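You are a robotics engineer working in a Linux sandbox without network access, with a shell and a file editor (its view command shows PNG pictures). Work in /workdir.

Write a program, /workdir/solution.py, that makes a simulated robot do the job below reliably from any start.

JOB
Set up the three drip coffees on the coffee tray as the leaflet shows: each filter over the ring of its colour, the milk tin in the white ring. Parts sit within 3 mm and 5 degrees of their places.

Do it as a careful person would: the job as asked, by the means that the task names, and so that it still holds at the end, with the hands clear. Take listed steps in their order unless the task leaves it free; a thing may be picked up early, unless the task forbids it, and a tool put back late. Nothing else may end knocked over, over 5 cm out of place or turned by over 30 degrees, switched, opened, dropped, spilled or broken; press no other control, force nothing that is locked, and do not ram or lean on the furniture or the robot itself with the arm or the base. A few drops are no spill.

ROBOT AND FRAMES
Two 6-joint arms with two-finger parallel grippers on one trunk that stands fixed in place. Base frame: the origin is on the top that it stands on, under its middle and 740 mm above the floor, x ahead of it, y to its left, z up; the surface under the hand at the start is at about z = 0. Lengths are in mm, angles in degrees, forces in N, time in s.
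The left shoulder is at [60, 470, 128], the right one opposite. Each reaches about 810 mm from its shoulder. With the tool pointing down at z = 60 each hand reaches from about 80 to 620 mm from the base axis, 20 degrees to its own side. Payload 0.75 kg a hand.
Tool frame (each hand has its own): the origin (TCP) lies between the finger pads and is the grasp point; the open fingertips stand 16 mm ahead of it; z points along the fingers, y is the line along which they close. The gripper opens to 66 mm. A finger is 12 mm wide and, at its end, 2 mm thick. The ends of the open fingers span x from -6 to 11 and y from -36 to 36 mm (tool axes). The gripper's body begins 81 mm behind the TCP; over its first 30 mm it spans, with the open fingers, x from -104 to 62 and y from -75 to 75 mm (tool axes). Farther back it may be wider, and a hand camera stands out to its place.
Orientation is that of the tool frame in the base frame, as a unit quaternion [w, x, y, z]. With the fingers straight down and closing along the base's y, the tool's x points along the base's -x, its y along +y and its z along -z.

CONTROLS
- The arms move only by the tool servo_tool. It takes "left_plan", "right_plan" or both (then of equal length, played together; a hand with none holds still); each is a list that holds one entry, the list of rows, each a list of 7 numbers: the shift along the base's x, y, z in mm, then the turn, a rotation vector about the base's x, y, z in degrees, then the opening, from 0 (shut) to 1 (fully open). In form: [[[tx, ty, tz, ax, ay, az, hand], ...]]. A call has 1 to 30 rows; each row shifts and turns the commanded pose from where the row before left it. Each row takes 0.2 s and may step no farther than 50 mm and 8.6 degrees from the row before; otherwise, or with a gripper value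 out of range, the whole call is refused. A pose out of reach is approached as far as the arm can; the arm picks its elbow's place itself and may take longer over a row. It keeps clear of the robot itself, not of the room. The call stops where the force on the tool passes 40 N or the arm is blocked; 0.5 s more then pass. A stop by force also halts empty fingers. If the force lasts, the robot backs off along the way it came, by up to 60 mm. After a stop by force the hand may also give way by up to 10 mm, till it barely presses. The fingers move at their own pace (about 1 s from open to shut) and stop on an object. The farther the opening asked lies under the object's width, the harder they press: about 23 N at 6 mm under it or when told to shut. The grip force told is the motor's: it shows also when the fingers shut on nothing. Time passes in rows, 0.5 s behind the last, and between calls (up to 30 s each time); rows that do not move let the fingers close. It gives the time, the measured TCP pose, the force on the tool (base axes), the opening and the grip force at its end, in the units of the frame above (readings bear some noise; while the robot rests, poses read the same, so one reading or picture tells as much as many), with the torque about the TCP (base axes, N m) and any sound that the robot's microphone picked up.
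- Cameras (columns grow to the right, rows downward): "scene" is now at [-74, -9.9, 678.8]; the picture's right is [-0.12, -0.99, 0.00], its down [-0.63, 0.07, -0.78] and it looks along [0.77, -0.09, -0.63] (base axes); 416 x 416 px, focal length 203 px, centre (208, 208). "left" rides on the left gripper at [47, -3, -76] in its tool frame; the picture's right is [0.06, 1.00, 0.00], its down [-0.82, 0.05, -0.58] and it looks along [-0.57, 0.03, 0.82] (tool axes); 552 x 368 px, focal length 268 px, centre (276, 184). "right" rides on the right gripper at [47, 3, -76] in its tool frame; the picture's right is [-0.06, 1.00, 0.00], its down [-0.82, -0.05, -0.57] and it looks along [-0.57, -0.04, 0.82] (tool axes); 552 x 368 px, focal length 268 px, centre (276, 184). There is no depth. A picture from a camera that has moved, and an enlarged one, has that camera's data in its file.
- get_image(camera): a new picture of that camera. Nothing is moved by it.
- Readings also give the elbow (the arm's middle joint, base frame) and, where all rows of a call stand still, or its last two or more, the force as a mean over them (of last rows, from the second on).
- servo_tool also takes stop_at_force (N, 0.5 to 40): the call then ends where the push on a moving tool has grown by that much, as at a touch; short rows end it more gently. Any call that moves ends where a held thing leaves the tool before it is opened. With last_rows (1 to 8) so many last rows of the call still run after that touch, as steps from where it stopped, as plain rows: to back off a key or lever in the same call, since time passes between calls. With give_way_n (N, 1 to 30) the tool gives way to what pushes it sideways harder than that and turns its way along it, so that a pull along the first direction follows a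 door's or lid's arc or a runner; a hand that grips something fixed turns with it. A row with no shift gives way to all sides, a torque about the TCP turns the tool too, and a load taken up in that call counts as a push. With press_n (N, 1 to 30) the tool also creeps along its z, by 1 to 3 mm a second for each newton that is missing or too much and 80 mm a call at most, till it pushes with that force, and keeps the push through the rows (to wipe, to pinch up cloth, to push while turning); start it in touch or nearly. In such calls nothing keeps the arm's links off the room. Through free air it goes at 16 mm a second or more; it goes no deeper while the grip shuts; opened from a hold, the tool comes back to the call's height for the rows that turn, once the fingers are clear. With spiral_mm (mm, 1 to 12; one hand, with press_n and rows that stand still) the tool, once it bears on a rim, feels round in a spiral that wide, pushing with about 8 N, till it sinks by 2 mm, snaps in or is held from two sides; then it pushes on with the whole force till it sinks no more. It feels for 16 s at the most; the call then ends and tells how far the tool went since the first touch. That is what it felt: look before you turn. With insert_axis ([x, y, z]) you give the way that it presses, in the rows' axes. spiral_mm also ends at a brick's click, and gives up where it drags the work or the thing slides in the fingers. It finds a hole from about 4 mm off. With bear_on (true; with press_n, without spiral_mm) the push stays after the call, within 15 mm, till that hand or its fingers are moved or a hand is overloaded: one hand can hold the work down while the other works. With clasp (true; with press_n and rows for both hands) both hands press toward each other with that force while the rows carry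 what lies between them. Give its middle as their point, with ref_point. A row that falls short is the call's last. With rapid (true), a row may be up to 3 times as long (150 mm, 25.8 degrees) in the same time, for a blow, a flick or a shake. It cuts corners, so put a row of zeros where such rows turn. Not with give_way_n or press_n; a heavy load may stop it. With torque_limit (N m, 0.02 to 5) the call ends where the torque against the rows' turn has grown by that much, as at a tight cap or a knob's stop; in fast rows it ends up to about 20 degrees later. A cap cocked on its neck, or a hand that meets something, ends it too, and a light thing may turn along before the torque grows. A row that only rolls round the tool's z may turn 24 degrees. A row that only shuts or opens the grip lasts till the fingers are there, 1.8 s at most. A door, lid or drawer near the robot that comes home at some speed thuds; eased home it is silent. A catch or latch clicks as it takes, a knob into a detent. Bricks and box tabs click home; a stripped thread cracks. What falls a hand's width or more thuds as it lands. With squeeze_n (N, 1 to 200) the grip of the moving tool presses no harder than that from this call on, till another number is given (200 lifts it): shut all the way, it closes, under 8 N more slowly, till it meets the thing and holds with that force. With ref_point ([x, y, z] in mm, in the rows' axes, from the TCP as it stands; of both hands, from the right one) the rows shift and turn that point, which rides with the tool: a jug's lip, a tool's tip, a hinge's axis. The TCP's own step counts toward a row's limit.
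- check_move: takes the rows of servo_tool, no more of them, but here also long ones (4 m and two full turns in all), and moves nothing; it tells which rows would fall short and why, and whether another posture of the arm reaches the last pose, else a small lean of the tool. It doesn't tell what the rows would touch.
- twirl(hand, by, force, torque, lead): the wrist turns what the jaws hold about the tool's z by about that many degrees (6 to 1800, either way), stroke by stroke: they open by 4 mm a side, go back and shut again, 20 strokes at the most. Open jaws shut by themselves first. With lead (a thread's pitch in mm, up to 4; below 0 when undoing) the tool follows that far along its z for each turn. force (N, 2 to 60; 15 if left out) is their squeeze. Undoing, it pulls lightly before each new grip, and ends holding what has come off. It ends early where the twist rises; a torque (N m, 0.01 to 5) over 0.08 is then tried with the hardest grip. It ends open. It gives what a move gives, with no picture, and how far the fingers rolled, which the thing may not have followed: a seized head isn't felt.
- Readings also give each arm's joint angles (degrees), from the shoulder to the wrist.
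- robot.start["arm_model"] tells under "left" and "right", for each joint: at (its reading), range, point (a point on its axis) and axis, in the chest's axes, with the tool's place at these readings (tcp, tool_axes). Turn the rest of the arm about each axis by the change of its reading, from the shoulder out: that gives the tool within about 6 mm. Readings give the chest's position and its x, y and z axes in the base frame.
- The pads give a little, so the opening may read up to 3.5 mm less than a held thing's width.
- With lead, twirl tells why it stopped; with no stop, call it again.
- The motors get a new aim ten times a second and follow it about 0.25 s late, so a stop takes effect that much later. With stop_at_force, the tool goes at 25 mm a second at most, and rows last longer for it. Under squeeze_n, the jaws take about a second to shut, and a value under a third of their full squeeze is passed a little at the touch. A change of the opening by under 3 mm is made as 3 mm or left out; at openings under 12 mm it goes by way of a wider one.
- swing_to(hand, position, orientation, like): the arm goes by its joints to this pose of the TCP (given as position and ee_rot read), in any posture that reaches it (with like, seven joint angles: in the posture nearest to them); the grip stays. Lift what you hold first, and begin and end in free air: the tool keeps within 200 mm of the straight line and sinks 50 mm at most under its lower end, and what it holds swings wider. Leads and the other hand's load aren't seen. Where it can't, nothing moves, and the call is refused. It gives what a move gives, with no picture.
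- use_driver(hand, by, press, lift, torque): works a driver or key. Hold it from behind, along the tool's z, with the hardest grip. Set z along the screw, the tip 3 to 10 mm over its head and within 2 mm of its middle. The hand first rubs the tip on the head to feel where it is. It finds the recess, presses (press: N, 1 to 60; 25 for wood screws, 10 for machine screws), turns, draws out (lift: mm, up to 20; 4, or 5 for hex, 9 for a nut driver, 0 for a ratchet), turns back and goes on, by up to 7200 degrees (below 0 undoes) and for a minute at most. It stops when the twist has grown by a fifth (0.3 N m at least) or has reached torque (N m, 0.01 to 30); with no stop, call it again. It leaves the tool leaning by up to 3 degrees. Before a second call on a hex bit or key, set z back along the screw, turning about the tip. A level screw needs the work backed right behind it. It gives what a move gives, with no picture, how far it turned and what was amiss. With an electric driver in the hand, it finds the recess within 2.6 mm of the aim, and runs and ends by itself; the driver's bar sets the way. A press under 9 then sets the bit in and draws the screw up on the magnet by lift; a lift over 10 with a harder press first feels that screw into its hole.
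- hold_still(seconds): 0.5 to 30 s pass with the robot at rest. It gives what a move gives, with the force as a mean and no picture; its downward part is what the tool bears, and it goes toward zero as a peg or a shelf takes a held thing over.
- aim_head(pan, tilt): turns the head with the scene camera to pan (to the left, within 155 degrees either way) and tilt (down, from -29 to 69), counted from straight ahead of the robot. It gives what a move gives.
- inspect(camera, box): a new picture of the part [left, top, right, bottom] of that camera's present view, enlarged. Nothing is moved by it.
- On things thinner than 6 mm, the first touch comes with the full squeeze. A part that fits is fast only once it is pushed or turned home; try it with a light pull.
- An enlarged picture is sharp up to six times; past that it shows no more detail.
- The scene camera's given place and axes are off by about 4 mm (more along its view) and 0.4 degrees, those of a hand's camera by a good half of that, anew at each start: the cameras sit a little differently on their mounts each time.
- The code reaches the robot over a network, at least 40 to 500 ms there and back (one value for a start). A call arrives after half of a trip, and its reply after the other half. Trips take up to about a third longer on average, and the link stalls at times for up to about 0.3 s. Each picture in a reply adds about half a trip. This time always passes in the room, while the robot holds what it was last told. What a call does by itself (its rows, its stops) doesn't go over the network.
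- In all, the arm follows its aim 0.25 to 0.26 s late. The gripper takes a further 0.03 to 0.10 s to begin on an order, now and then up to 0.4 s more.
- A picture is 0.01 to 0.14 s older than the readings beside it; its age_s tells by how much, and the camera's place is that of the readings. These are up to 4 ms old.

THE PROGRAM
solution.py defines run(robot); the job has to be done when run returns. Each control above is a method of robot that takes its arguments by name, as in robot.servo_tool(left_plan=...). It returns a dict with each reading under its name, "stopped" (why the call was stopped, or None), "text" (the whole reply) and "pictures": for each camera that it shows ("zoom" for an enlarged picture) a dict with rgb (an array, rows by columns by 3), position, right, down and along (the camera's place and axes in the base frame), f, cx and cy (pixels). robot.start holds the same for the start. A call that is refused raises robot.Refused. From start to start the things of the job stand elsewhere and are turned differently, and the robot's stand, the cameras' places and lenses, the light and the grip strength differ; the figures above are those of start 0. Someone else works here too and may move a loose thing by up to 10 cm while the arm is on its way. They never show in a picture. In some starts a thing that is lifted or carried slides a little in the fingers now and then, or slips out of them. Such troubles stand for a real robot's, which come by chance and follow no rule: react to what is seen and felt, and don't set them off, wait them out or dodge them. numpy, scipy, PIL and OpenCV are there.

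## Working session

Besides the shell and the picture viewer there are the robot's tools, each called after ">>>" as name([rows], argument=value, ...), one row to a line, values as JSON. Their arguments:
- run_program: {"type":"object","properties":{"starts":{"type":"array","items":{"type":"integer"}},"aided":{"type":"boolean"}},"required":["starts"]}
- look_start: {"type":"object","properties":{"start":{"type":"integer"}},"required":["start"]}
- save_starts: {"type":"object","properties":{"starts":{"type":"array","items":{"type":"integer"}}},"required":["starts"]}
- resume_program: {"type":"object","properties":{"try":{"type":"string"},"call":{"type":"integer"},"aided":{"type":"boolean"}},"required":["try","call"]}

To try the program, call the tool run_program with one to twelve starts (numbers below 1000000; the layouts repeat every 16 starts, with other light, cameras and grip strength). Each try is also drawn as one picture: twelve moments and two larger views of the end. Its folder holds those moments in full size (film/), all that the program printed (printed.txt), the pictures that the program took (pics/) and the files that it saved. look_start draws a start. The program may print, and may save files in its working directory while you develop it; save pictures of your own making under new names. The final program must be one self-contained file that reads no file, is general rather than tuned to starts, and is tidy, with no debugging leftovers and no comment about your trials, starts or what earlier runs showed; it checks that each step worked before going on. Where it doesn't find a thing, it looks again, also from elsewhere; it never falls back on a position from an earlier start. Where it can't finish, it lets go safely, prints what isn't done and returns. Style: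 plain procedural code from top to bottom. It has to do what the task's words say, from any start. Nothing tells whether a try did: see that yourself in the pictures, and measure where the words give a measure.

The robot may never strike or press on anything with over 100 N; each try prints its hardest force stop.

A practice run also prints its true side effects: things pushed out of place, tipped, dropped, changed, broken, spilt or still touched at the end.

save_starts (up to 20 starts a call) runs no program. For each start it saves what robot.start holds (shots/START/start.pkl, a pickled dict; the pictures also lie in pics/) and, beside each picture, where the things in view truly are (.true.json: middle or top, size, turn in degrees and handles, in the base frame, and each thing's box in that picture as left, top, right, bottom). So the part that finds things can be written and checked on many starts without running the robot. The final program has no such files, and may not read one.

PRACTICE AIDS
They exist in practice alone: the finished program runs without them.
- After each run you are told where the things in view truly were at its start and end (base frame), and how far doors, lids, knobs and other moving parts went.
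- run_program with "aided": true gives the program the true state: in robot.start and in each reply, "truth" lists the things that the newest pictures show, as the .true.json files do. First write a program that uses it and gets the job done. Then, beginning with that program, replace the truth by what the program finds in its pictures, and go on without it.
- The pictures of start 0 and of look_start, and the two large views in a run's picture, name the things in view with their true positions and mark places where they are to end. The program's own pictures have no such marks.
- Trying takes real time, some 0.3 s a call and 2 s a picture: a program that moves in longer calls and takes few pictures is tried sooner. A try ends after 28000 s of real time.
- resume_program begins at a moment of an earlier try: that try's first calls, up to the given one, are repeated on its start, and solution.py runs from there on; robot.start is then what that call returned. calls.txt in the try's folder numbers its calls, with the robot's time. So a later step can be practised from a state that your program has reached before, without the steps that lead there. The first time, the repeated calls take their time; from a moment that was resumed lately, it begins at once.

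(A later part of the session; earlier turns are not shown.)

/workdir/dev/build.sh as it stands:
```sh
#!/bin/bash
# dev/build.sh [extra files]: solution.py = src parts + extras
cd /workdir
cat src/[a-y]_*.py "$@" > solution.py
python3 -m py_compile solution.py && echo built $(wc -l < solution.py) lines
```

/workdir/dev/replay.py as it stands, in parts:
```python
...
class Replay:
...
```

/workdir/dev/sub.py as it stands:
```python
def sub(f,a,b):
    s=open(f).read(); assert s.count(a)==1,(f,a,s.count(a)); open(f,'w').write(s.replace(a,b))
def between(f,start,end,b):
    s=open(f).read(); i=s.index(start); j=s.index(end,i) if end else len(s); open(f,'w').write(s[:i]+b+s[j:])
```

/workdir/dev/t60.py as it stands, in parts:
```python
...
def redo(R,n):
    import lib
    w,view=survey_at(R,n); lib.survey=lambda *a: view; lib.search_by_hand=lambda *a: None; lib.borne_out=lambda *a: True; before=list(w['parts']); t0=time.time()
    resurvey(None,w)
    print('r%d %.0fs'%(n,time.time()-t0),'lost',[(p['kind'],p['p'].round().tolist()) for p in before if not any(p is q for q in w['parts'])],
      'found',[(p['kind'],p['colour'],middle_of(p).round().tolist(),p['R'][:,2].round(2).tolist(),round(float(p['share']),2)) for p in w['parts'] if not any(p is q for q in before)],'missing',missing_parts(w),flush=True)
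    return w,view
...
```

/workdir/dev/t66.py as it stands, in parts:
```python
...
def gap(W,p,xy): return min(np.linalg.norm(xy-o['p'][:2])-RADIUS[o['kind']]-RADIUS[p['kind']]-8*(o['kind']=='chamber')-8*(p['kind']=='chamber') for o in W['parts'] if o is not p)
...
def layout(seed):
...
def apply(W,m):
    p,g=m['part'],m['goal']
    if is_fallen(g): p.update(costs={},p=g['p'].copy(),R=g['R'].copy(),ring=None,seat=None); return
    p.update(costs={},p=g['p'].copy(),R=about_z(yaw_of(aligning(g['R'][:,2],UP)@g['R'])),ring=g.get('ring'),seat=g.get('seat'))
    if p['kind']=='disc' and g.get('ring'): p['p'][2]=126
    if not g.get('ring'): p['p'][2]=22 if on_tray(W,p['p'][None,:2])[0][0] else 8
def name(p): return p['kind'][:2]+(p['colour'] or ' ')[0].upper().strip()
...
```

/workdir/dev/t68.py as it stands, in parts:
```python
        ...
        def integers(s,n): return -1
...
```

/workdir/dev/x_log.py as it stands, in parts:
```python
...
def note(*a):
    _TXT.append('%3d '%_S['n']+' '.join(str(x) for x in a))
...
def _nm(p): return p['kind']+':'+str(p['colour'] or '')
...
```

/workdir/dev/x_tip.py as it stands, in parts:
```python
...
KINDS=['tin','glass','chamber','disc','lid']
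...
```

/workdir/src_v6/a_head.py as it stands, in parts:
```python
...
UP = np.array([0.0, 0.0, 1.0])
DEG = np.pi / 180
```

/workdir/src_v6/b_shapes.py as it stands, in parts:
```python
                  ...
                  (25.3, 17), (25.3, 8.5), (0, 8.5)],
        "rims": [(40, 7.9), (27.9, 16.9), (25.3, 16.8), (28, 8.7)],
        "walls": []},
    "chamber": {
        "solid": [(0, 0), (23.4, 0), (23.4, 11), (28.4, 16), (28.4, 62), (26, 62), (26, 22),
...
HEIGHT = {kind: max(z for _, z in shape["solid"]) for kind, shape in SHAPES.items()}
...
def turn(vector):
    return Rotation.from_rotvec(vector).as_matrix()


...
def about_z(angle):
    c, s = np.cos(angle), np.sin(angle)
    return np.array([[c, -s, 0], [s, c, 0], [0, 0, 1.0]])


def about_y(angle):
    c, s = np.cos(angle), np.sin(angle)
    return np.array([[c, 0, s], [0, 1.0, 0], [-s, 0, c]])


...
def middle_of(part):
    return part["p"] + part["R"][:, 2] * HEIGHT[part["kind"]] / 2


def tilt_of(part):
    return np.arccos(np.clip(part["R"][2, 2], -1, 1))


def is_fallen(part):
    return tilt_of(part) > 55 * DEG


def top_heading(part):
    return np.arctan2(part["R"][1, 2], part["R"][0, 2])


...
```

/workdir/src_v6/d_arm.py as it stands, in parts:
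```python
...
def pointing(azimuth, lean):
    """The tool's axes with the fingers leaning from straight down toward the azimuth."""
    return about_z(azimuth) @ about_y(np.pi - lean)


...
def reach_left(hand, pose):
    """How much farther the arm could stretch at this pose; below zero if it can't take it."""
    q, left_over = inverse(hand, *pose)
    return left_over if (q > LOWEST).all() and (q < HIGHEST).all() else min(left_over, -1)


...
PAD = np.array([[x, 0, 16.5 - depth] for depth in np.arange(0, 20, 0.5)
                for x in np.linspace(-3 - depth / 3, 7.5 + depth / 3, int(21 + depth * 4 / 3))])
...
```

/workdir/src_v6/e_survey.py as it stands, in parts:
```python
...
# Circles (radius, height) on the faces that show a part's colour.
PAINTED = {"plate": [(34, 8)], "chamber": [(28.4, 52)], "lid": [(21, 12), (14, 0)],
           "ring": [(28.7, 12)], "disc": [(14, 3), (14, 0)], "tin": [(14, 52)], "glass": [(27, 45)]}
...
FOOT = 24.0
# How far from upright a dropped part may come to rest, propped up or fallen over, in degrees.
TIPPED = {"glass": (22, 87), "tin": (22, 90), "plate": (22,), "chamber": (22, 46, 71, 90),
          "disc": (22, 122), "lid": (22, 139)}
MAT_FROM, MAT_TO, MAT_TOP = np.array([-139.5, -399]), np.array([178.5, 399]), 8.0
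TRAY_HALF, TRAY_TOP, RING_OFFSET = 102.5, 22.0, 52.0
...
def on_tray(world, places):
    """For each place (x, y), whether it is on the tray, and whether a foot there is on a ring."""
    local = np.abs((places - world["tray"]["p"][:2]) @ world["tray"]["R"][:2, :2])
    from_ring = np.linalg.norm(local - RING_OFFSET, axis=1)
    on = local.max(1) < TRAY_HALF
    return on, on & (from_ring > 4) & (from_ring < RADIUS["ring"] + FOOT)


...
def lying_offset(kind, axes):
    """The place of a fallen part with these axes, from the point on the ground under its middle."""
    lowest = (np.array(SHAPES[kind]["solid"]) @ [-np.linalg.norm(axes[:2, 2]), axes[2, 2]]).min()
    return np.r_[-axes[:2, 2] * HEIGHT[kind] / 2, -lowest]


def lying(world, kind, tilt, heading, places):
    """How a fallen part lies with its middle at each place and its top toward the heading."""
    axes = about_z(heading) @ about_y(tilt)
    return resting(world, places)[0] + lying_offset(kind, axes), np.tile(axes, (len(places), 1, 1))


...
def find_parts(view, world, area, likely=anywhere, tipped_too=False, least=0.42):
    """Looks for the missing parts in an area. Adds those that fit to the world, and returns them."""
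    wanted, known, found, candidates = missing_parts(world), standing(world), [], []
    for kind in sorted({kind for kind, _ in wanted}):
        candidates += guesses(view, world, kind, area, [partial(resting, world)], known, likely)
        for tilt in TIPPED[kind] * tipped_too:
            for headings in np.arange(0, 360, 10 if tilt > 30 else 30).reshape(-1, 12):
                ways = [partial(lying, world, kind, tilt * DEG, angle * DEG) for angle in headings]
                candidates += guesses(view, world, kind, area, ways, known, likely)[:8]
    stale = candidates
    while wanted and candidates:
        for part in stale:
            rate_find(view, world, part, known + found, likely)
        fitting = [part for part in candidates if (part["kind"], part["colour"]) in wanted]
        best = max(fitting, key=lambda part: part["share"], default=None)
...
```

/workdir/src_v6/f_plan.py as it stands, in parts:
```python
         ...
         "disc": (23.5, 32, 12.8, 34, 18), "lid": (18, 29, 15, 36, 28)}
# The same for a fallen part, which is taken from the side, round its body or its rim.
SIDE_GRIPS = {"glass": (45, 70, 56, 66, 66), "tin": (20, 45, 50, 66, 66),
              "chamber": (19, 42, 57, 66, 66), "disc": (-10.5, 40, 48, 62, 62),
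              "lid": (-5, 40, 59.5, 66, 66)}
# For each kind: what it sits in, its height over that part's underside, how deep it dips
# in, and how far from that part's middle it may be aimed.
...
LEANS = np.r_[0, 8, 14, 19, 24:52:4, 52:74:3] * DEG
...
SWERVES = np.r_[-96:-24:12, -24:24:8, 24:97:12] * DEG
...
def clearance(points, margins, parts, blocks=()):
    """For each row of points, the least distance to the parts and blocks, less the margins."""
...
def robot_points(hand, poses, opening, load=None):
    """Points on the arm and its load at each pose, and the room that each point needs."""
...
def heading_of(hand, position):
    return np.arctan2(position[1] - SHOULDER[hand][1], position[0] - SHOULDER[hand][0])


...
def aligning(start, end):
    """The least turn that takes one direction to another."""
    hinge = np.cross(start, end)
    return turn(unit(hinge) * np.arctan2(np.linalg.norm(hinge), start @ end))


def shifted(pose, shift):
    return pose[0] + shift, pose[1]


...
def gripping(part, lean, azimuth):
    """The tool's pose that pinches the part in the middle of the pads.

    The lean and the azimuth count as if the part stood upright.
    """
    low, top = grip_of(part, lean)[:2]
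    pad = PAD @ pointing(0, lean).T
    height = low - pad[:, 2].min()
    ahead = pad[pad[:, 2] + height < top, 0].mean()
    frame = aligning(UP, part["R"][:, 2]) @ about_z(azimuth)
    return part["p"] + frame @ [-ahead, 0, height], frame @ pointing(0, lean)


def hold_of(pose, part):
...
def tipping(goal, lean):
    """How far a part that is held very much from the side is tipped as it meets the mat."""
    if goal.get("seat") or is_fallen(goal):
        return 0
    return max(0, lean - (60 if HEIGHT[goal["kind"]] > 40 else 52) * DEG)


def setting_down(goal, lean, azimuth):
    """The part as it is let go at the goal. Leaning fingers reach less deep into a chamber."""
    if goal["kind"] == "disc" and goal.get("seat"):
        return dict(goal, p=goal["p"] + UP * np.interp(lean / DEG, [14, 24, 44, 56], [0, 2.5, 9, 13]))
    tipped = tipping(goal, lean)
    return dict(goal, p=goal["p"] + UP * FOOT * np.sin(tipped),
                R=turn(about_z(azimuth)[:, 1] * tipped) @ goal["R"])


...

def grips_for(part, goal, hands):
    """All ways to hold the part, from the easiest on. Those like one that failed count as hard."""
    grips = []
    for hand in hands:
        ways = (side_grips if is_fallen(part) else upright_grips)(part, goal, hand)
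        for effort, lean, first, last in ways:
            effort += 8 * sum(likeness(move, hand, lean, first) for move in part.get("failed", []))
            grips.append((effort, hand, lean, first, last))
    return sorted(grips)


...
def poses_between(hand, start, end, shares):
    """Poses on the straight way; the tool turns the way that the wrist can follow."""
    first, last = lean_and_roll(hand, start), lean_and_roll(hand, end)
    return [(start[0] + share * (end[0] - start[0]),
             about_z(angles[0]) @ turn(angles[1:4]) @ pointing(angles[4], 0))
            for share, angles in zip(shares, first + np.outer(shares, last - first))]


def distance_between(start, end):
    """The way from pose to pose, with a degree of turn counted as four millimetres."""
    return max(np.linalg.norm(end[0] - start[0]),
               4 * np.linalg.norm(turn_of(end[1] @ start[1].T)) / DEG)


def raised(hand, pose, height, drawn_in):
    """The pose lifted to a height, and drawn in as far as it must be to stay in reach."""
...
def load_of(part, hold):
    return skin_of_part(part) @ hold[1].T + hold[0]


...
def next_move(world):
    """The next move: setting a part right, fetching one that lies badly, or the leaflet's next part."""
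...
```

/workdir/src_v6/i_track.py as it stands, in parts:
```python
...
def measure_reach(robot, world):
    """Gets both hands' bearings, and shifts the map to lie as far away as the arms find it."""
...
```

View /workdir/viz/a.png

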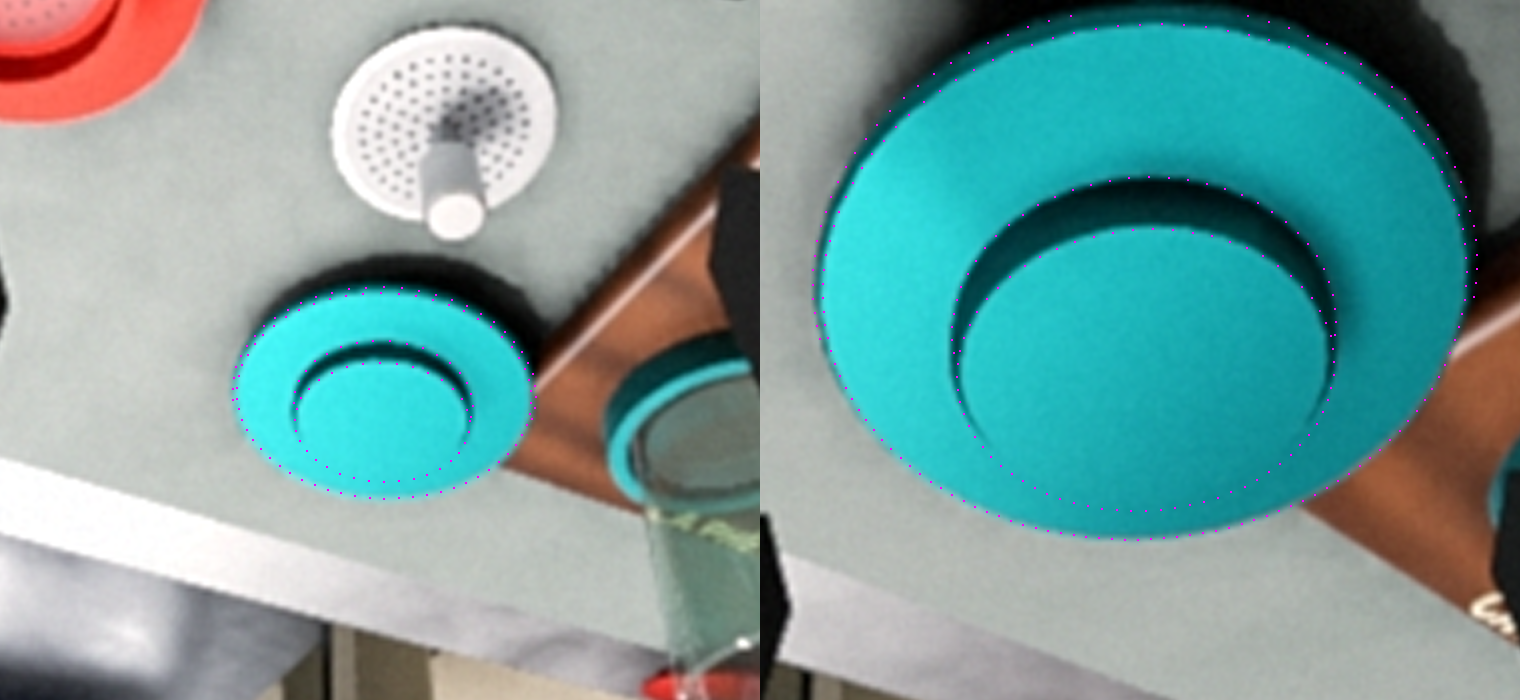

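```bash
cd /workdir/dev; cat > e3.py <<'EOF'
from sub import sub
sub('../src/b_shapes.py','''        "rims": [(40, 7.9), (27.9, 16.9), (25.3, 16.8), (28, 8.7)],
''','''        "rims": [(40, 7.9), (27.9, 16.9), (25.3, 16.8), (28, 8.7)],
        "under": [(22.8, 0), (23.7, 6.4), (39.4, 6.4)],
''')
sub('../src/b_shapes.py','''def top_heading(part):''','''def is_upturned_plate(part):
    return part["kind"] == "plate" and tilt_of(part) > 110 * DEG


def top_heading(part):''')
sub('../src/e_survey.py','''PAINTED = {"plate": [(34, 8)], "chamber"''','''PAINTED = {"plate": [(34, 8), (14, 0)], "chamber"''')
sub('../src/e_survey.py','''TIPPED = {"glass": (22, 87), "tin": (22, 90), "plate": (22,), "chamber": (22, 46, 71, 90),
          "disc": (22, 122), "lid": (22, 139)}
''','''TIPPED = {"glass": (22, 87), "tin": (22, 90), "plate": (22, 44, 148, 170),
          "chamber": (22, 46, 71, 90), "disc": (22, 122), "lid": (22, 139)}
''')
sub('../src/e_survey.py','''np.arange(0, 360, 10 if tilt > 30 else 30)''','''np.arange(0, 360, 10 if 45 < tilt < 145 else 30)''')
sub('../src/f_plan.py','''# The same for a fallen part, which is taken from the side, round its body or its rim.
SIDE_GRIPS = {"glass": (45, 70, 56, 66, 66), "tin": (20, 45, 50, 66, 66),
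              "chamber": (19, 42, 57, 66, 66), "disc": (-10.5, 40, 48, 62, 62),
              "lid": (-5, 40, 59.5, 66, 66)}
''','''# The same for a fallen part, which is taken round its body or its rim; a plate by its foot.
SIDE_GRIPS = {"glass": (45, 70, 56, 66, 66), "tin": (20, 45, 50, 66, 66),
              "plate": (5.7, 0, 47.5, 62, 66), "chamber": (19, 42, 57, 66, 66),
              "disc": (-10.5, 40, 48, 62, 62), "lid": (-5, 40, 59.5, 66, 66)}
''')
sub('../src/f_plan.py','''    pad = PAD @ pointing(0, lean).T
    height = low - pad[:, 2].min()
    ahead = pad[pad[:, 2] + height < top, 0].mean()
    frame = aligning(UP, part["R"][:, 2]) @ about_z(azimuth)
''','''    pad = PAD @ pointing(0, lean).T
    height = low - (pad[:, 2].min() if low < top else pad[:, 2].max())
    ahead = pad[np.abs(pad[:, 2] + height - low) < abs(top - low), 0].mean()
    frame = aligning(UP, part["R"][:, 2]) @ about_z(azimuth)
    if is_upturned_plate(part):
        frame = aligning(-UP, part["R"][:, 2]) @ about_z(azimuth) @ about_y(np.pi)
''')
sub('../src/f_plan.py','''    return max(0, lean - (60 if HEIGHT[goal["kind"]] > 40 else 52) * DEG)
''','''    flattest = 60 if HEIGHT[goal["kind"]] > 40 else np.interp(lean / DEG, [104, 140], [52, 70])
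    return max(0, lean - flattest * DEG)
''')
sub('../src/f_plan.py','''    tipped = tipping(goal, lean)
    return dict(goal, p=goal["p"] + UP * FOOT * np.sin(tipped),
                R=turn(about_z(azimuth)[:, 1] * tipped) @ goal["R"])
''','''    tipped = turn(about_z(azimuth)[:, 1] * tipping(goal, lean))
    return dict(goal, p=goal["p"] + UP * lying_offset(goal["kind"], tipped), R=tipped @ goal["R"])
''')
sub('../src/f_plan.py','''def grips_for(part, goal, hands):''','''def foot_grips(part, goal, hand):
    """The same for an upturned plate, to lay it elsewhere or to let it topple over from its edge."""
    first, second = heading_of(hand, part["p"]), heading_of(hand, goal["p"])
    if is_fallen(goal):
        for lean, swerve, last in itertools.product(LEANS, SWERVES, SWERVES[3:-3:2]):
            yield 8 * lean ** 2 + 2.5 * swerve ** 2 + 6 * last ** 2, np.pi + lean, first + swerve, second + last
    elif not goal.get("seat"):
        for lean, swerve, last in itertools.product((141, 145), range(-165, 166, 15), SWERVES):
            yield lean - 136 + 2 * last ** 2, lean * DEG, first + swerve * DEG, second + last


def grips_for(part, goal, hands):''')
sub('../src/f_plan.py','''    grips = []
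    for hand in hands:
        ways = (side_grips if is_fallen(part) else upright_grips)(part, goal, hand)
        for effort, lean, first, last in ways:
''','''    ways = foot_grips if is_upturned_plate(part) else side_grips if is_fallen(part) else upright_grips
    grips = []
    for hand in hands:
        for effort, lean, first, last in ways(part, goal, hand):
''')
EOF
python e3.py; cat t60.py; cat t66.py; cat x_tip.py
```

```text
# t60.py RUN n x0 y0 x1 y1: redo the resurvey that began at call n with the present src; draw a crop
from lib import *
from replay import *
import copy,time
def survey_at(R,n):
    w=copy.deepcopy(R.S['r%d'%n]); ns=[k for k,(name,kw,r) in enumerate(R.L) if name=='get_image' and kw['camera']=='scene']
    m=min(k for k in ns if k>=n); whole=R.reply(m)['pictures']['scene']; tiles=[]; m+=1
    while m<len(R.L) and R.L[m][0]=='inspect': tiles.append(R.reply(m)['pictures']['zoom']); m+=1
    w['head']=dict(view_of(R.reply(ns[0])['pictures']['scene']),p=R.H['p'],R=R.H['R']); w['latest']=view_of(whole)
    return w,head_view(w,stitched(whole,tiles))
def crop(view,parts,box,scale=2,mark=True):
    px=project(view,box_corners([box[0],box[1],0],[box[2],box[3],80])); a=np.int32(px.min(0)).clip(0)*scale; b=np.int32(px.max(0))*scale
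    im=draw(view,parts if mark else [],scale); return im[a[1]:b[1],a[0]:b[0]]
def redo(R,n):
    import lib
    w,view=survey_at(R,n); lib.survey=lambda *a: view; lib.search_by_hand=lambda *a: None; lib.borne_out=lambda *a: True; before=list(w['parts']); t0=time.time()
    resurvey(None,w)
    print('r%d %.0fs'%(n,time.time()-t0),'lost',[(p['kind'],p['p'].round().tolist()) for p in before if not any(p is q for q in w['parts'])],
      'found',[(p['kind'],p['colour'],middle_of(p).round().tolist(),p['R'][:,2].round(2).tolist(),round(float(p['share']),2)) for p in w['parts'] if not any(p is q for q in before)],'missing',missing_parts(w),flush=True)
    return w,view
if __name__=='__main__':
    R=Replay(sys.argv[1]); w,view=redo(R,int(sys.argv[2])); box=list(map(float,sys.argv[3:7]))
    if box: cv2.imwrite('/workdir/viz/a.png',np.hstack([crop(view,standing(w),box,2,False),crop(view,standing(w),box)]))
# planner stress test on mixed layouts: t66.py from to
from lib import *
import time,copy
WS=[pickle.load(open(f'/workdir/dev/cache/world{s}.pkl','rb')) for s in range(16)]
for W in WS:
    W['leaflet']=find_leaflet(W['head']); W['ground']=ground_of(W); W.pop('head'); W.pop('whole')
def gap(W,p,xy): return min(np.linalg.norm(xy-o['p'][:2])-RADIUS[o['kind']]-RADIUS[p['kind']]-8*(o['kind']=='chamber')-8*(p['kind']=='chamber') for o in W['parts'] if o is not p)
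def okay(W,p,xy,least):
    off=np.abs((np.r_[xy,0]-W['tray']['p'])@W['tray']['R'])[:2].max()-TRAY_HALF
    return min(np.linalg.norm(xy-SHOULDER[h][:2]) for h in HANDS)<755 and gap(W,p,xy)>least and off>RADIUS[p['kind']]+8 and 240<xy[0]<690 and xy[1]>-570 and xy[1]<W['tray']['p'][1]+400 and (W['leaflet']@np.r_[xy,10,1]).max()>RADIUS[p['kind']]+5
def place(W,p,xy,yaw):
    pos,R=resting(W,xy[None]); p.update(p=pos[0],R=R[0]@about_z(yaw),costs={})
def layout(seed):
    rng=np.random.default_rng(seed); W=copy.deepcopy(WS[seed%16]); d=np.r_[rng.normal(0,4,2),0]
    for b in W['parts']+list(W['rings'].values())+[W['tray'],W['mat']]: b['p']=b['p']+d
    W['ground']=ground_of(W)
    for p in list(rng.permutation(np.array(W['parts'],object)))*2:
        V=WS[rng.integers(16)]; q=rng.choice([q for q in V['parts'] if (q['kind'],q['colour'])==(p['kind'],p['colour'])])
        xy=(q['p']-V['tray']['p']+W['tray']['p'])[:2]+rng.normal(0,8,2)
        if okay(W,p,xy,15): place(W,p,xy,rng.uniform(0,np.pi) if rng.random()<.6 else yaw_of(q['R']))
    return W,rng
def apply(W,m):
    p,g=m['part'],m['goal']
    if is_fallen(g): p.update(costs={},p=g['p'].copy(),R=g['R'].copy(),ring=None,seat=None); return
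    p.update(costs={},p=g['p'].copy(),R=about_z(yaw_of(aligning(g['R'][:,2],UP)@g['R'])),ring=g.get('ring'),seat=g.get('seat'))
    if p['kind']=='disc' and g.get('ring'): p['p'][2]=126
    if not g.get('ring'): p['p'][2]=22 if on_tray(W,p['p'][None,:2])[0][0] else 8
def name(p): return p['kind'][:2]+(p['colour'] or ' ')[0].upper().strip()
def play(seed,verbose=False):
    W,rng=layout(seed); t0=time.time(); out=[]; when=rng.integers(18); worst=0
    for k in range(40):
        if not open_goals(W,COUNT): break
        m=next_move(W)
        if m and k==when:
            p=m['part']
            for _ in range(100):
                a=rng.uniform(0,2*np.pi); xy=p['p'][:2]+rng.uniform(50,100)*np.array([np.cos(a),np.sin(a)])
                if okay(W,p,xy,12): place(W,p,xy,rng.uniform(0,np.pi)); out.append('PUSH %s%s'%(name(p),xy.round())); break
            for p in W['parts']: p['costs']={}
            m=next_move(W)
        if m is None:
            out.append('STUCK '+str([(name(p),p['p'][:2].round().tolist()) for kinds in STEPS for p in W['parts'] if not p.get('ring') and p['kind'] in kinds][:3])); pickle.dump(W,open(f'/tmp/stuck{seed}.pkl','wb')); break
        p,g,h=m['part'],m['goal'],m['hand']
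        if verbose or not g.get('ring') or m['cost']>22: out.append('%s(%d,%d)>%s %s%.0f c%.0f'%(name(p),*p['p'][:2],g.get('ring') or '(%d,%d)'%tuple(g['p'][:2]),h[0],m['lean']/DEG,m['cost']))
        apply(W,m)
    print(seed,'t%.0f n%d'%(time.time()-t0,k),' | '.join(out),flush=True)
if __name__=='__main__':
    for s in eval(sys.argv[1]): play(s,len(sys.argv)>2)


# ======== experiment: lay parts down, then let the program find them and stand them up
KINDS=['tin','glass','chamber','disc','lid']
def _truth_near(kind,colour,place):
    for name,kw,r in _LOG[::-1][:60]:
        ts=[t for t in r.get('truth',[]) if kind in t['name'].split() and (colour or '') in t['name'] and np.linalg.norm(np.array(t['centre'])[:2]-place[:2])<60]
        if ts: t=min(ts,key=lambda t:np.linalg.norm(np.array(t['centre'])-place)); return t['centre'],t.get('tilt'),t.get('yaw')
def _lay(robot,world,part,rng):
    small=part['kind'] in('disc','lid'); others=standing(world,part); hand=nearer_hand(part['p']); arm=world['arms'][hand]
    for _ in range(300):
        lean=rng.choice(LEANS[-4:] if small else LEANS[:12]); az=heading_of(hand,part['p'])+rng.uniform(-60,60)*DEG
        pose=gripping(part,lean,az); c=pose_cost(hand,pose,LIFT,GRIPS[part['kind']][3],[part],others,world)
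        if c is None or c>(14 if small else 8) or abs(az-heading_of(hand,part['p']))>(60 if small else 40)*DEG: continue
        hold=hold_of(pose,part); load=load_of(part,hold); spots=[s for s,room in free_spots(world,part) if room>35 and nearer_hand(s)==hand]
        if not spots: return False
        for _ in range(300):
            spot=spots[rng.integers(len(spots))]
            axes=pointing(heading_of(hand,spot)+rng.uniform(-40,40)*DEG,rng.uniform(-20,85 if small else 65)*DEG)@about_z(rng.uniform(-165,165)*DEG)
            tilt=np.arccos((axes@hold[1])[2,2])/DEG
            if not (128<tilt<170 if small else 65<tilt<100): continue
            p=spot+UP*(4-(load@axes.T)[:,2].min()); p[:2]-=(load@axes.T).mean(0)[:2]
            for up in range(0,90 if small else 15,5):
                end=(p+up*UP,axes)
                if min(reach_left(hand,e) for e in(end,backed_off(end,50)))>10 and clearance(*robot_points(hand,[end,backed_off(end,50)],66),others,world['ground']+[world['leaflet']]).min()>4: break
            else: continue
            if route(world,hand,shifted(pose,LIFT*UP),end,66,others,load): break
        else: continue
        break
    else: return False
    move=dict(part=part,hand=hand,lean=lean,take=az)
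    if not make_ready(robot,world,arm): return False
    t=take(robot,world,arm,move)
    if t:
        note('LAYFAIL',t)
        if arm['held']: release(robot,arm,66)
        return True
    travel(robot,world,arm,end,True); part.update(carried(pose_of(arm),arm['hold'])); release(robot,arm,66); forget(world,part)
    note('LAID',_nm(part),middle_of(part).round(),part['R'][:,2].round(2)); return True
def set_up(robot, world):
    rng=np.random.default_rng(int(abs(world['tray']['p'][0]*1000))); _S['world']=world
    for kind in KINDS:
        parts=[p for p in world['parts'] if p['kind']==kind and not is_fallen(p)]
        if not any(_lay(robot,world,parts[k],rng) for k in rng.permutation(len(parts))): note('NOLAY',kind); continue
        resurvey(robot,world)
        for part in [p for p in world['parts'] if is_fallen(p)]: note('TRUTH',_nm(part),_truth_near(part['kind'],part['colour'],middle_of(part)))
        for _ in range(4):
            pairs=[(p,g) for p,g,_ in pairings(world,kind) if is_fallen(p)]
            if not pairs: break
            p,g=pairs[0]; move=parking_move(world,p,g) or passing_move(world,p,g)
            if not move: note('NOPLAN'); break
            t=do_move(robot,world,move)
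            note('RESULT',_nm(p),middle_of(p).round(),'tilt %.0f'%(tilt_of(p)/DEG),_truth_near(p['kind'],p['colour'],middle_of(p)))
            if t or any(q.get('doubted') for q in standing(world)): resurvey(robot,world)
def report(world): pass
```

```bash
cd /workdir/dev; cat > t87.py <<'EOF'
from t60 import *
R=Replay('026_start143')
for k in [k for k in R.S if isinstance(k,str)]:
    n=int(k[1:]); w=R.S[k]
    w['parts']=[p for p in w['parts'] if (p['kind'],p['colour'])!=('plate','teal')]
    w,view=redo(R,n)
    if n==151:
        t0=time.time(); m=next_move(w); print({a:(b/DEG if a in('lean','take','put') else b) for a,b in m.items() if a not in('part','goal')},m['part']['kind'],m['goal']['p'],tilt_of(m['goal'])/DEG,time.time()-t0)
EOF
cat > t88.py <<'EOF'
# planner stress: an upturned plate somewhere near the way of its carry
from t66 import *
def play2(seed):
    W,rng=layout(seed); t0=time.time(); out=[]; nth=rng.integers(3)
    for k in range(30):
        m=next_move(W)
        if m is None: print(seed,'stuck before'); return
        if m['part']['kind']=='plate':
            if nth==0: break
            nth-=m['goal'].get('ring') is not None
        apply(W,m)
    p=m['part']; a,b=p['p'][:2],m['goal']['p'][:2]
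    for _ in range(2000):
        xy=a+rng.random()*(b-a)+rng.normal(0,35,2)
        if gap(W,p,xy)>0 and not on_tray(W,xy[None])[0][0] and (W['leaflet']@np.r_[xy,10,1]).max()>40 and xy[0]<690: break
    off=np.abs((np.r_[xy,0]-W['tray']['p'])@W['tray']['R'])[:2].max()-TRAY_HALF
    d=(np.r_[xy,0]-W['tray']['p'])[:2]; d=d*(np.abs(d)==np.abs(d).max())
    tilt=179.5 if off>40 else 173 if off>28 else 165
    pos,R=lying(W,'plate',tilt*DEG,np.arctan2(d[1],d[0])+np.pi,xy[None]); p.update(p=pos[0],R=R[0],costs={})
    out.append('at %s %d'%(xy.round(),tilt)); t0=time.time()
    for k in range(6):
        if not is_fallen(p): break
        m=next_move(W)
        if m is None: out.append('STUCK'); pickle.dump(W,open(f'/tmp/stuck{seed}.pkl','wb')); break
        q,g,h=m['part'],m['goal'],m['hand']
        out.append('%s>%s %s%.0f take%.0f put%.0f c%.0f'%(name(q),g.get('ring') or '(%d,%d)'%tuple(g['p'][:2]),h[0],m['lean']/DEG,(m['take']-heading_of(h,q['p']))/DEG,(m['put']-heading_of(h,g['p']))/DEG,m['cost']))
        if 55*DEG<tilt_of(g)<100*DEG and q is p: break
        apply(W,m)
    print(seed,'t%.0f'%(time.time()-t0),' | '.join(out),flush=True)
for s in eval(sys.argv[1]): play2(s)
EOF
export OMP_NUM_THREADS=1; (python t87.py > /tmp/o1.txt 2>&1 &) ; timeout 400 python t88.py "range(12)"; cat /tmp/o1.txt
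```

```text
0 t1 at [ 521. -268.] 179 | plR>(413,-290) r141 take-165 put36 c9
1 t1 at [ 670. -273.] 179 | plT>(375,-372) r145 take-150 put36 c16
2 t1 at [ 617. -149.] 173 | plT>(405,-388) r145 take-165 put36 c15
3 t38 at [649. -40.] 179 | plG>gold l19 take-8 put0 c1 | plR>red r8 take0 put0 c0 | STUCK
4 t6 at [463.  47.] 165 | plG>(438,229) l180 take-36 put0 c15 | plG>(438,232) l141 take75 put-36 c11
5 t1 at [ 602. -119.] 165 | plT>(372,-283) r141 take-150 put36 c13
6 t1 at [ 504. -234.] 179 | plR>(426,-305) r141 take-165 put-36 c9
r151 36s lost [] found [('plate', 'teal', [572.0, -147.0, 21.0], [-0.02, 0.09, -1.0], 1.01)] missing []
{'cost': np.float64(15.342151631160174), 'hand': 'right', 'lean': np.float64(194.0), 'take': np.float64(56.18637473945547), 'put': np.float64(29.391010177691314), 'rise': 10.0} plate [ 373.4  -293.48   27.38] 174.76035325543157 7.532736778259277
r221 38s lost [] found [('plate', 'teal', [571.0, -147.0, 21.0], [-0.02, 0.09, -1.0], 0.86)] missing []
r287 37s lost [] found [('plate', 'teal', [571.0, -146.0, 21.0], [-0.02, 0.09, -1.0], 0.72)] missing []
r360 37s lost [] found [('plate', 'teal', [527.0, -140.0, 29.0], [-0.55, -0.37, -0.75], 0.58)] missing []
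r434 36s lost [] found [('plate', 'teal', [528.0, -140.0, 29.0], [-0.54, -0.36, -0.76], 0.56)] missing []
r506 34s lost [] found [('plate', 'teal', [536.0, -155.0, 31.0], [-0.32, -0.34, -0.88], 0.51)] missing []
r571 35s lost [] found [('plate', 'teal', [529.0, -141.0, 29.0], [-0.54, -0.37, -0.75], 0.53)] missing []
r693 39s lost [] found [('plate', 'teal', [515.0, -124.0, 27.0], [-0.64, -0.12, -0.76], 0.46)] missing []
```

```bash
cd /workdir/dev; export OMP_NUM_THREADS=1; (timeout 560 python t88.py "range(8,40)" > /tmp/o1.txt 2>&1 &) ; cat > t89.py <<'EOF'
import sys,signal,traceback
sys.argv=['x','[]']
from t88 import *
import cProfile,pstats
def stop(*a): raise KeyboardInterrupt
signal.signal(signal.SIGALRM,stop); signal.alarm(100)
pr=cProfile.Profile(); pr.enable()
try: play2(7)
except KeyboardInterrupt:
    tb=sys.exc_info()[2]
    while tb:
        f=tb.tb_frame; print(f.f_code.co_name,[(k,f.f_locals[k]['kind'],f.f_locals[k]['p'].round(),round(tilt_of(f.f_locals[k])/DEG)) for k in('part','goal','p') if isinstance(f.f_locals.get(k),dict)]); tb=tb.tb_next
pr.disable(); pstats.Stats(pr).sort_stats('cumtime').print_stats(16)
EOF
python t89.py 2>&1 | cut -c1-170 | tail -45; sleep 120; cat /tmp/o1.txt
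```

```text
<module> []
play2 [('p', 'plate', array([ 590., -123.,   32.]), 165)]
next_move [('part', 'plate', array([ 590., -123.,   32.]), 165), ('goal', 'plate', array([540., -68.,  95.]), 0)]
fetching_move [('part', 'plate', array([ 590., -123.,   32.]), 165), ('goal', 'plate', array([540., -68.,  95.]), 0)]
passing_move [('part', 'plate', array([ 590., -123.,   32.]), 165), ('goal', 'plate', array([540., -68.,  95.]), 0)]
best_move [('part', 'plate', array([ 590., -123.,   32.]), 165), ('goal', 'plate', array([ 472., -295.,   31.]), 165)]
can_carry [('part', 'plate', array([ 590., -123.,   32.]), 165)]
route []
poses_between []
lean_and_roll []
aligning []
cross []
moveaxis []
normalize_axis_tuple []
<genexpr> []
stop []
         50874201 function calls (50847916 primitive calls) in 100.003 seconds

   Ordered by: cumulative time
   List reduced from 323 to 16 due to restriction <16>

   ncalls  tottime  percall  cumtime  percall filename:lineno(function)
        8    0.001    0.000  188.773   23.597 /workdir/src/f_plan.py:540(next_move)
      133    0.011    0.000   98.168    0.738 /workdir/src/f_plan.py:331(best_move)
       18    0.000    0.000   84.246    4.680 /workdir/src/f_plan.py:497(fetching_move)
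        3    0.000    0.000   76.619   25.540 /workdir/src/f_plan.py:488(passing_move)
      127    0.007    0.000   76.047    0.599 /workdir/src/f_plan.py:321(can_carry)
      127    0.541    0.004   71.246    0.561 /workdir/src/f_plan.py:296(route)
    18148   18.969    0.001   28.997    0.002 /workdir/src/f_plan.py:36(clearance)
    11501    6.599    0.001   28.614    0.002 /workdir/src/f_plan.py:67(robot_points)
      420    0.699    0.002   27.648    0.066 /workdir/src/f_plan.py:232(moves_for)
   500718   10.293    0.000   18.382    0.000 /workdir/src/d_arm.py:32(inverse)
        7    0.008    0.001   17.027    2.432 /workdir/src/f_plan.py:442(parking_move)
    15176    0.138    0.000   12.942    0.001 /workdir/src/f_plan.py:136(pose_cost)
    14539    1.374    0.000   11.718    0.001 /workdir/src/f_plan.py:270(poses_between)
70504/45178    0.115    0.000   11.546    0.000 {built-in method builtins.min}
   253995    0.645    0.000   10.764    0.000 /workdir/src/d_arm.py:47(reach_left)
       35    0.001    0.000   10.039    0.287 /workdir/src/f_plan.py:377(later_cost)


8 t1 at [ 512. -250.] 179 | plR>(430,-322) r141 take-165 put36 c9
9 t31 at [608. -93.] 165 | plT>(416,-383) r232 take36 put16 c24 | plT>(415,-382) r141 take-165 put36 c11
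10 t1 at [ 458. -305.] 179 | plR>(387,-366) r141 take-165 put36 c9
11 t10 at [628. -43.] 173 | plG>(379,-292) r220 take0 put-16 c49 | plG>(632,-224) r145 take-45 put-60 c23
12 t1 at [ 453. -310.] 179 | plR>(433,-343) r141 take-165 put36 c9
13 t5 at [ 597. -207.] 165 | plT>(420,-430) r188 take0 put0 c13 | plT>(419,-428) r141 take-165 put36 c10
14 t1 at [ 631. -165.] 173 | plT>(379,-289) r145 take-165 put36 c15
```

```bash
cd /workdir/dev; pkill -f t88.py; cat /tmp/o1.txt | tail -n +8; cat > e4.py <<'EOF'
from sub import sub,between
between('../src/f_plan.py','def route(world, hand','def load_of(part, hold):','''def low_way(hand, start, end, room_of):
    """The corners of a low way from pose to pose that keeps clear of things, or None."""
    ends, narrow = room_of([start, end]), None
    for drawn_in, height in itertools.product((0, 60), range(30, 330, 20)):
        if height < min(start[0][2], end[0][2]) - 20:
            continue
        corners = [start, *(raised(hand, pose, height, drawn_in) for pose in (start, end)), end]
        poses = [pose for a, b in zip(corners, corners[1:]) for pose in poses_between(
            hand, a, b, np.linspace(0, 1, int(distance_between(a, b) / 14) + 2)[1:])]
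        if min(reach_left(hand, pose) for pose in poses) < min(4, reach_left(hand, start)):
            continue
        places = np.array([pose[0] for pose in poses])
        needed = np.minimum(ends[0] - 1 + 0.25 * np.linalg.norm(places - start[0], axis=1),
                            ends[1] - 1 + 0.25 * np.linalg.norm(places - end[0], axis=1))
        room = room_of(poses)
        if (room >= np.minimum(needed, 14)).all():
            return corners[1:]
        if narrow is None and (room >= np.minimum(needed, 7)).all():
            narrow = corners[1:]
    return narrow


def room_for(world, hand, opening, obstacles, load, poses):
    blocks = world["ground"] + [world["leaflet"]]
    return clearance(*robot_points(hand, poses, opening, load), obstacles, blocks)


def route(world, hand, start, end, opening, obstacles, load=None):
    """The corners of a way, or None. Where the hand can't just rise, it first steps aside."""
    room_of = partial(room_for, world, hand, opening, obstacles, load)
    if corners := low_way(hand, start, end, room_of):
        return corners
    steps = [about_z(degrees * DEG) @ [25, 0, 10] for degrees in range(0, 360, 30)]
    step = max(steps, key=lambda step: (reach_left(hand, shifted(start, step)) > 4, room_of(
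        [shifted(start, step + height * UP) for height in range(0, 100, 15)]).min()))
    rooms = room_of([shifted(start, share * step) for share in (0, 0.3, 0.6, 1)])
    if rooms.min() < min(rooms[0] - 1, 7):
        return None
    corners = low_way(hand, shifted(start, step), end, room_of)
    return corners and [shifted(start, step)] + corners


''')
EOF
python e4.py; grep -n "def between" -A8 sub.py; export OMP_NUM_THREADS=1; (timeout 560 python t88.py "range(15,60,2)" > /tmp/o1.txt 2>&1 &) ; timeout 560 python t88.py "[7]+list(range(16,60,2))"; cat /tmp/o1.txt
```

```text
15 t1 at [ 625. -134.] 179 | plT>(373,-317) r145 take-165 put36 c17
16 t1 at [ 634. -198.] 179 | plT>(374,-287) r141 take-120 put36 c16
3:def between(f,start,end,b):
4-    s=open(f).read(); i=s.index(start); j=s.index(end,i) if end else len(s); open(f,'w').write(s[:i]+b+s[j:])
7 t5 at [ 590. -120.] 165 | plT>(399,-348) r199 take36 put0 c17 | plT>(398,-347) r141 take-165 put-36 c11
16 t1 at [ 634. -198.] 179 | plT>(374,-287) r141 take-120 put36 c16
18 t1 at [ 668. -213.] 179 | plG>(385,-336) r141 take-135 put36 c13
20 t6 at [ 567. -171.] 165 | plT>(387,-430) r188 take48 put0 c15 | plT>(386,-428) r141 take-165 put36 c10
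22 t5 at [ 665. -139.] 179 | plT>(398,-353) r220 take0 put-16 c18 | plT>(398,-353) r141 take-165 put-36 c11
24 t1 at [ 439. -239.] 179 | plR>(388,-334) r141 take-135 put36 c15
26 t1 at [ 652. -333.] 179 | plT>(366,-357) r145 take-120 put36 c22
28 t1 at [ 669. -149.] 179 | plT>(410,-329) r145 take-165 put36 c21
30 t6 at [497.  95.] 165 | plG>(463,271) l180 take0 put0 c13 | plG>(463,273) l141 take-165 put-36 c10
32 t1 at [512. 149.] 179 | plG>(505,181) l141 take105 put-60 c11
34 t1 at [ 593. -136.] 165 | plT>(368,-301) r141 take-165 put36 c11
36 t5 at [ 606. -154.] 173 | plT>(365,-381) r224 take48 put16 c20 | plT>(365,-380) r141 take-165 put36 c10
38 t1 at [ 616. -183.] 179 | plT>(373,-312) r145 take-135 put36 c19
40 t1 at [ 593. -226.] 179 | plT>(396,-376) r145 take-105 put-36 c19
42 t1 at [618. -81.] 173 | plG>(572,-259) r141 take-165 put60 c18
44 t1 at [520. 160.] 179 | plG>(491,210) l141 take120 put-36 c10
46 t1 at [ 471. -252.] 179 | plR>(391,-317) r141 take-165 put36 c9
48 t5 at [480. 111.] 165 | plG>(463,271) l188 take8 put0 c13 | plG>(464,273) l141 take75 put-36 c9
50 t1 at [ 596. -167.] 179 | plT>(389,-297) r145 take-135 put36 c17
52 t1 at [ 471. -341.] 179 | plR>(420,-324) r141 take-165 put36 c9
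54 t1 at [ 532. -185.] 179 | plR>(382,-331) r141 take-90 put-36 c12
56 t1 at [ 440. -236.] 179 | plR>(379,-298) r141 take-75 put-36 c9
58 t1 at [ 566. -223.] 179 | plT>(371,-327) r145 take-90 put36 c23
15 t1 at [ 625. -134.] 179 | plT>(373,-317) r145 take-165 put36 c17
17 t2 at [ 451. -290.] 179 | plR>(414,-374) r141 take-60 put36 c9
19 t1 at [482. 135.] 179 | plG>(532,208) l141 take105 put-36 c9
21 t1 at [497. 177.] 179 | plG>(537,249) l141 take90 put-36 c9
23 t3 at [491. 132.] 179 | plG>(490,210) l141 take105 put-36 c17
25 t6 at [491. 102.] 165 | plG>(485,317) l180 take0 put0 c12 | plG>(485,319) l141 take-165 put-36 c9
27 t2 at [ 593. -236.] 179 | plG>(619,-244) r141 take-120 put36 c18
29 t1 at [500. 105.] 179 | plG>(447,195) l141 take105 put-36 c11
31 t1 at [475. 133.] 179 | plG>(504,173) l141 take90 put-36 c9
33 t1 at [ 649. -289.] 179 | plT>(375,-432) r145 take165 put36 c13
35 t1 at [505. 122.] 173 | plG>(475,188) l145 take150 put-36 c16
37 t1 at [523. 131.] 179 | plG>(503,170) l141 take135 put-36 c10
39 t1 at [ 640. -231.] 179 | plG>(614,-257) r141 take150 put48 c15
41 t2 at [ 552. -298.] 179 | plR>(539,-362) r141 take150 put-48 c12
43 t2 at [ 603. -110.] 165 | plG>(578,-334) r141 take165 put-60 c26
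45 t0 at [513. 101.] 179 | plG>(465,121) l141 take-165 put-36 c11
47 t1 at [ 525. -262.] 179 | plR>(412,-331) r141 take-165 put36 c9
49 t1 at [562.  21.] 173 | plG>(502,151) l145 take165 put-36 c17
51 t3 at [ 492. -215.] 179 | plR>(443,-320) r141 take-90 put36 c23
53 t1 at [ 480. -249.] 179 | plR>(447,-299) r141 take-150 put36 c9
55 t3 at [ 529. -300.] 179 | plR>(455,-342) r141 take150 put-36 c12
57 t5 at [ 579. -151.] 173 | plT>(402,-328) r194 take16 put0 c15 | plT>(401,-327) r141 take-165 put36 c11
59 t5 at [677.  26.] 179 | plG>(472,336) l235 take0 put-60 c34 | plG>(526,335) l141 take60 put-48 c11
```

```bash
cd /workdir
python - <<'EOF'
s=open('/workdir/dev/x_tip.py').read()
s=s.replace("KINDS=['tin','glass','chamber','disc','lid']","KINDS=['plate']*3")
s=s.replace("small=part['kind'] in('disc','lid')","small=True")
s=s.replace("LEANS[-4:] if small","LEANS[10:15] if small")
s=s.replace("c>(14 if small else 8)","c>20")
s=s.replace("128<tilt<170","115<tilt<170")
s=s.replace("range(0,90 if small else 15,5)","range(0,60,5)")
s=s.replace("    for kind in KINDS:\n","    measure_reach(robot,world)\n    for kind in KINDS:\n")
s=s.replace("not is_fallen(p)]\n        if not any","not is_fallen(p)]\n        if not any")
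s=s.replace("for part in [p for p in world['parts'] if is_fallen(p)]: note('TRUTH'","for part in [p for p in world['parts'] if p['kind']=='plate']: note('TRUTH'")
s=s.replace("note('TRUTH',_nm(part),","note('TRUTH',_nm(part),middle_of(part).round(),'tilt %.0f'%(tilt_of(part)/DEG),")
open('/workdir/dev/x_flip.py','w').write(s)
EOF
python dev/lint.py 105; dev/build.sh dev/x_log.py dev/x_flip.py
```

```text
unused run
dups []
f_plan.py 1 [(215, 112)]
no docstring ['note_reading']
built 2663 lines
```

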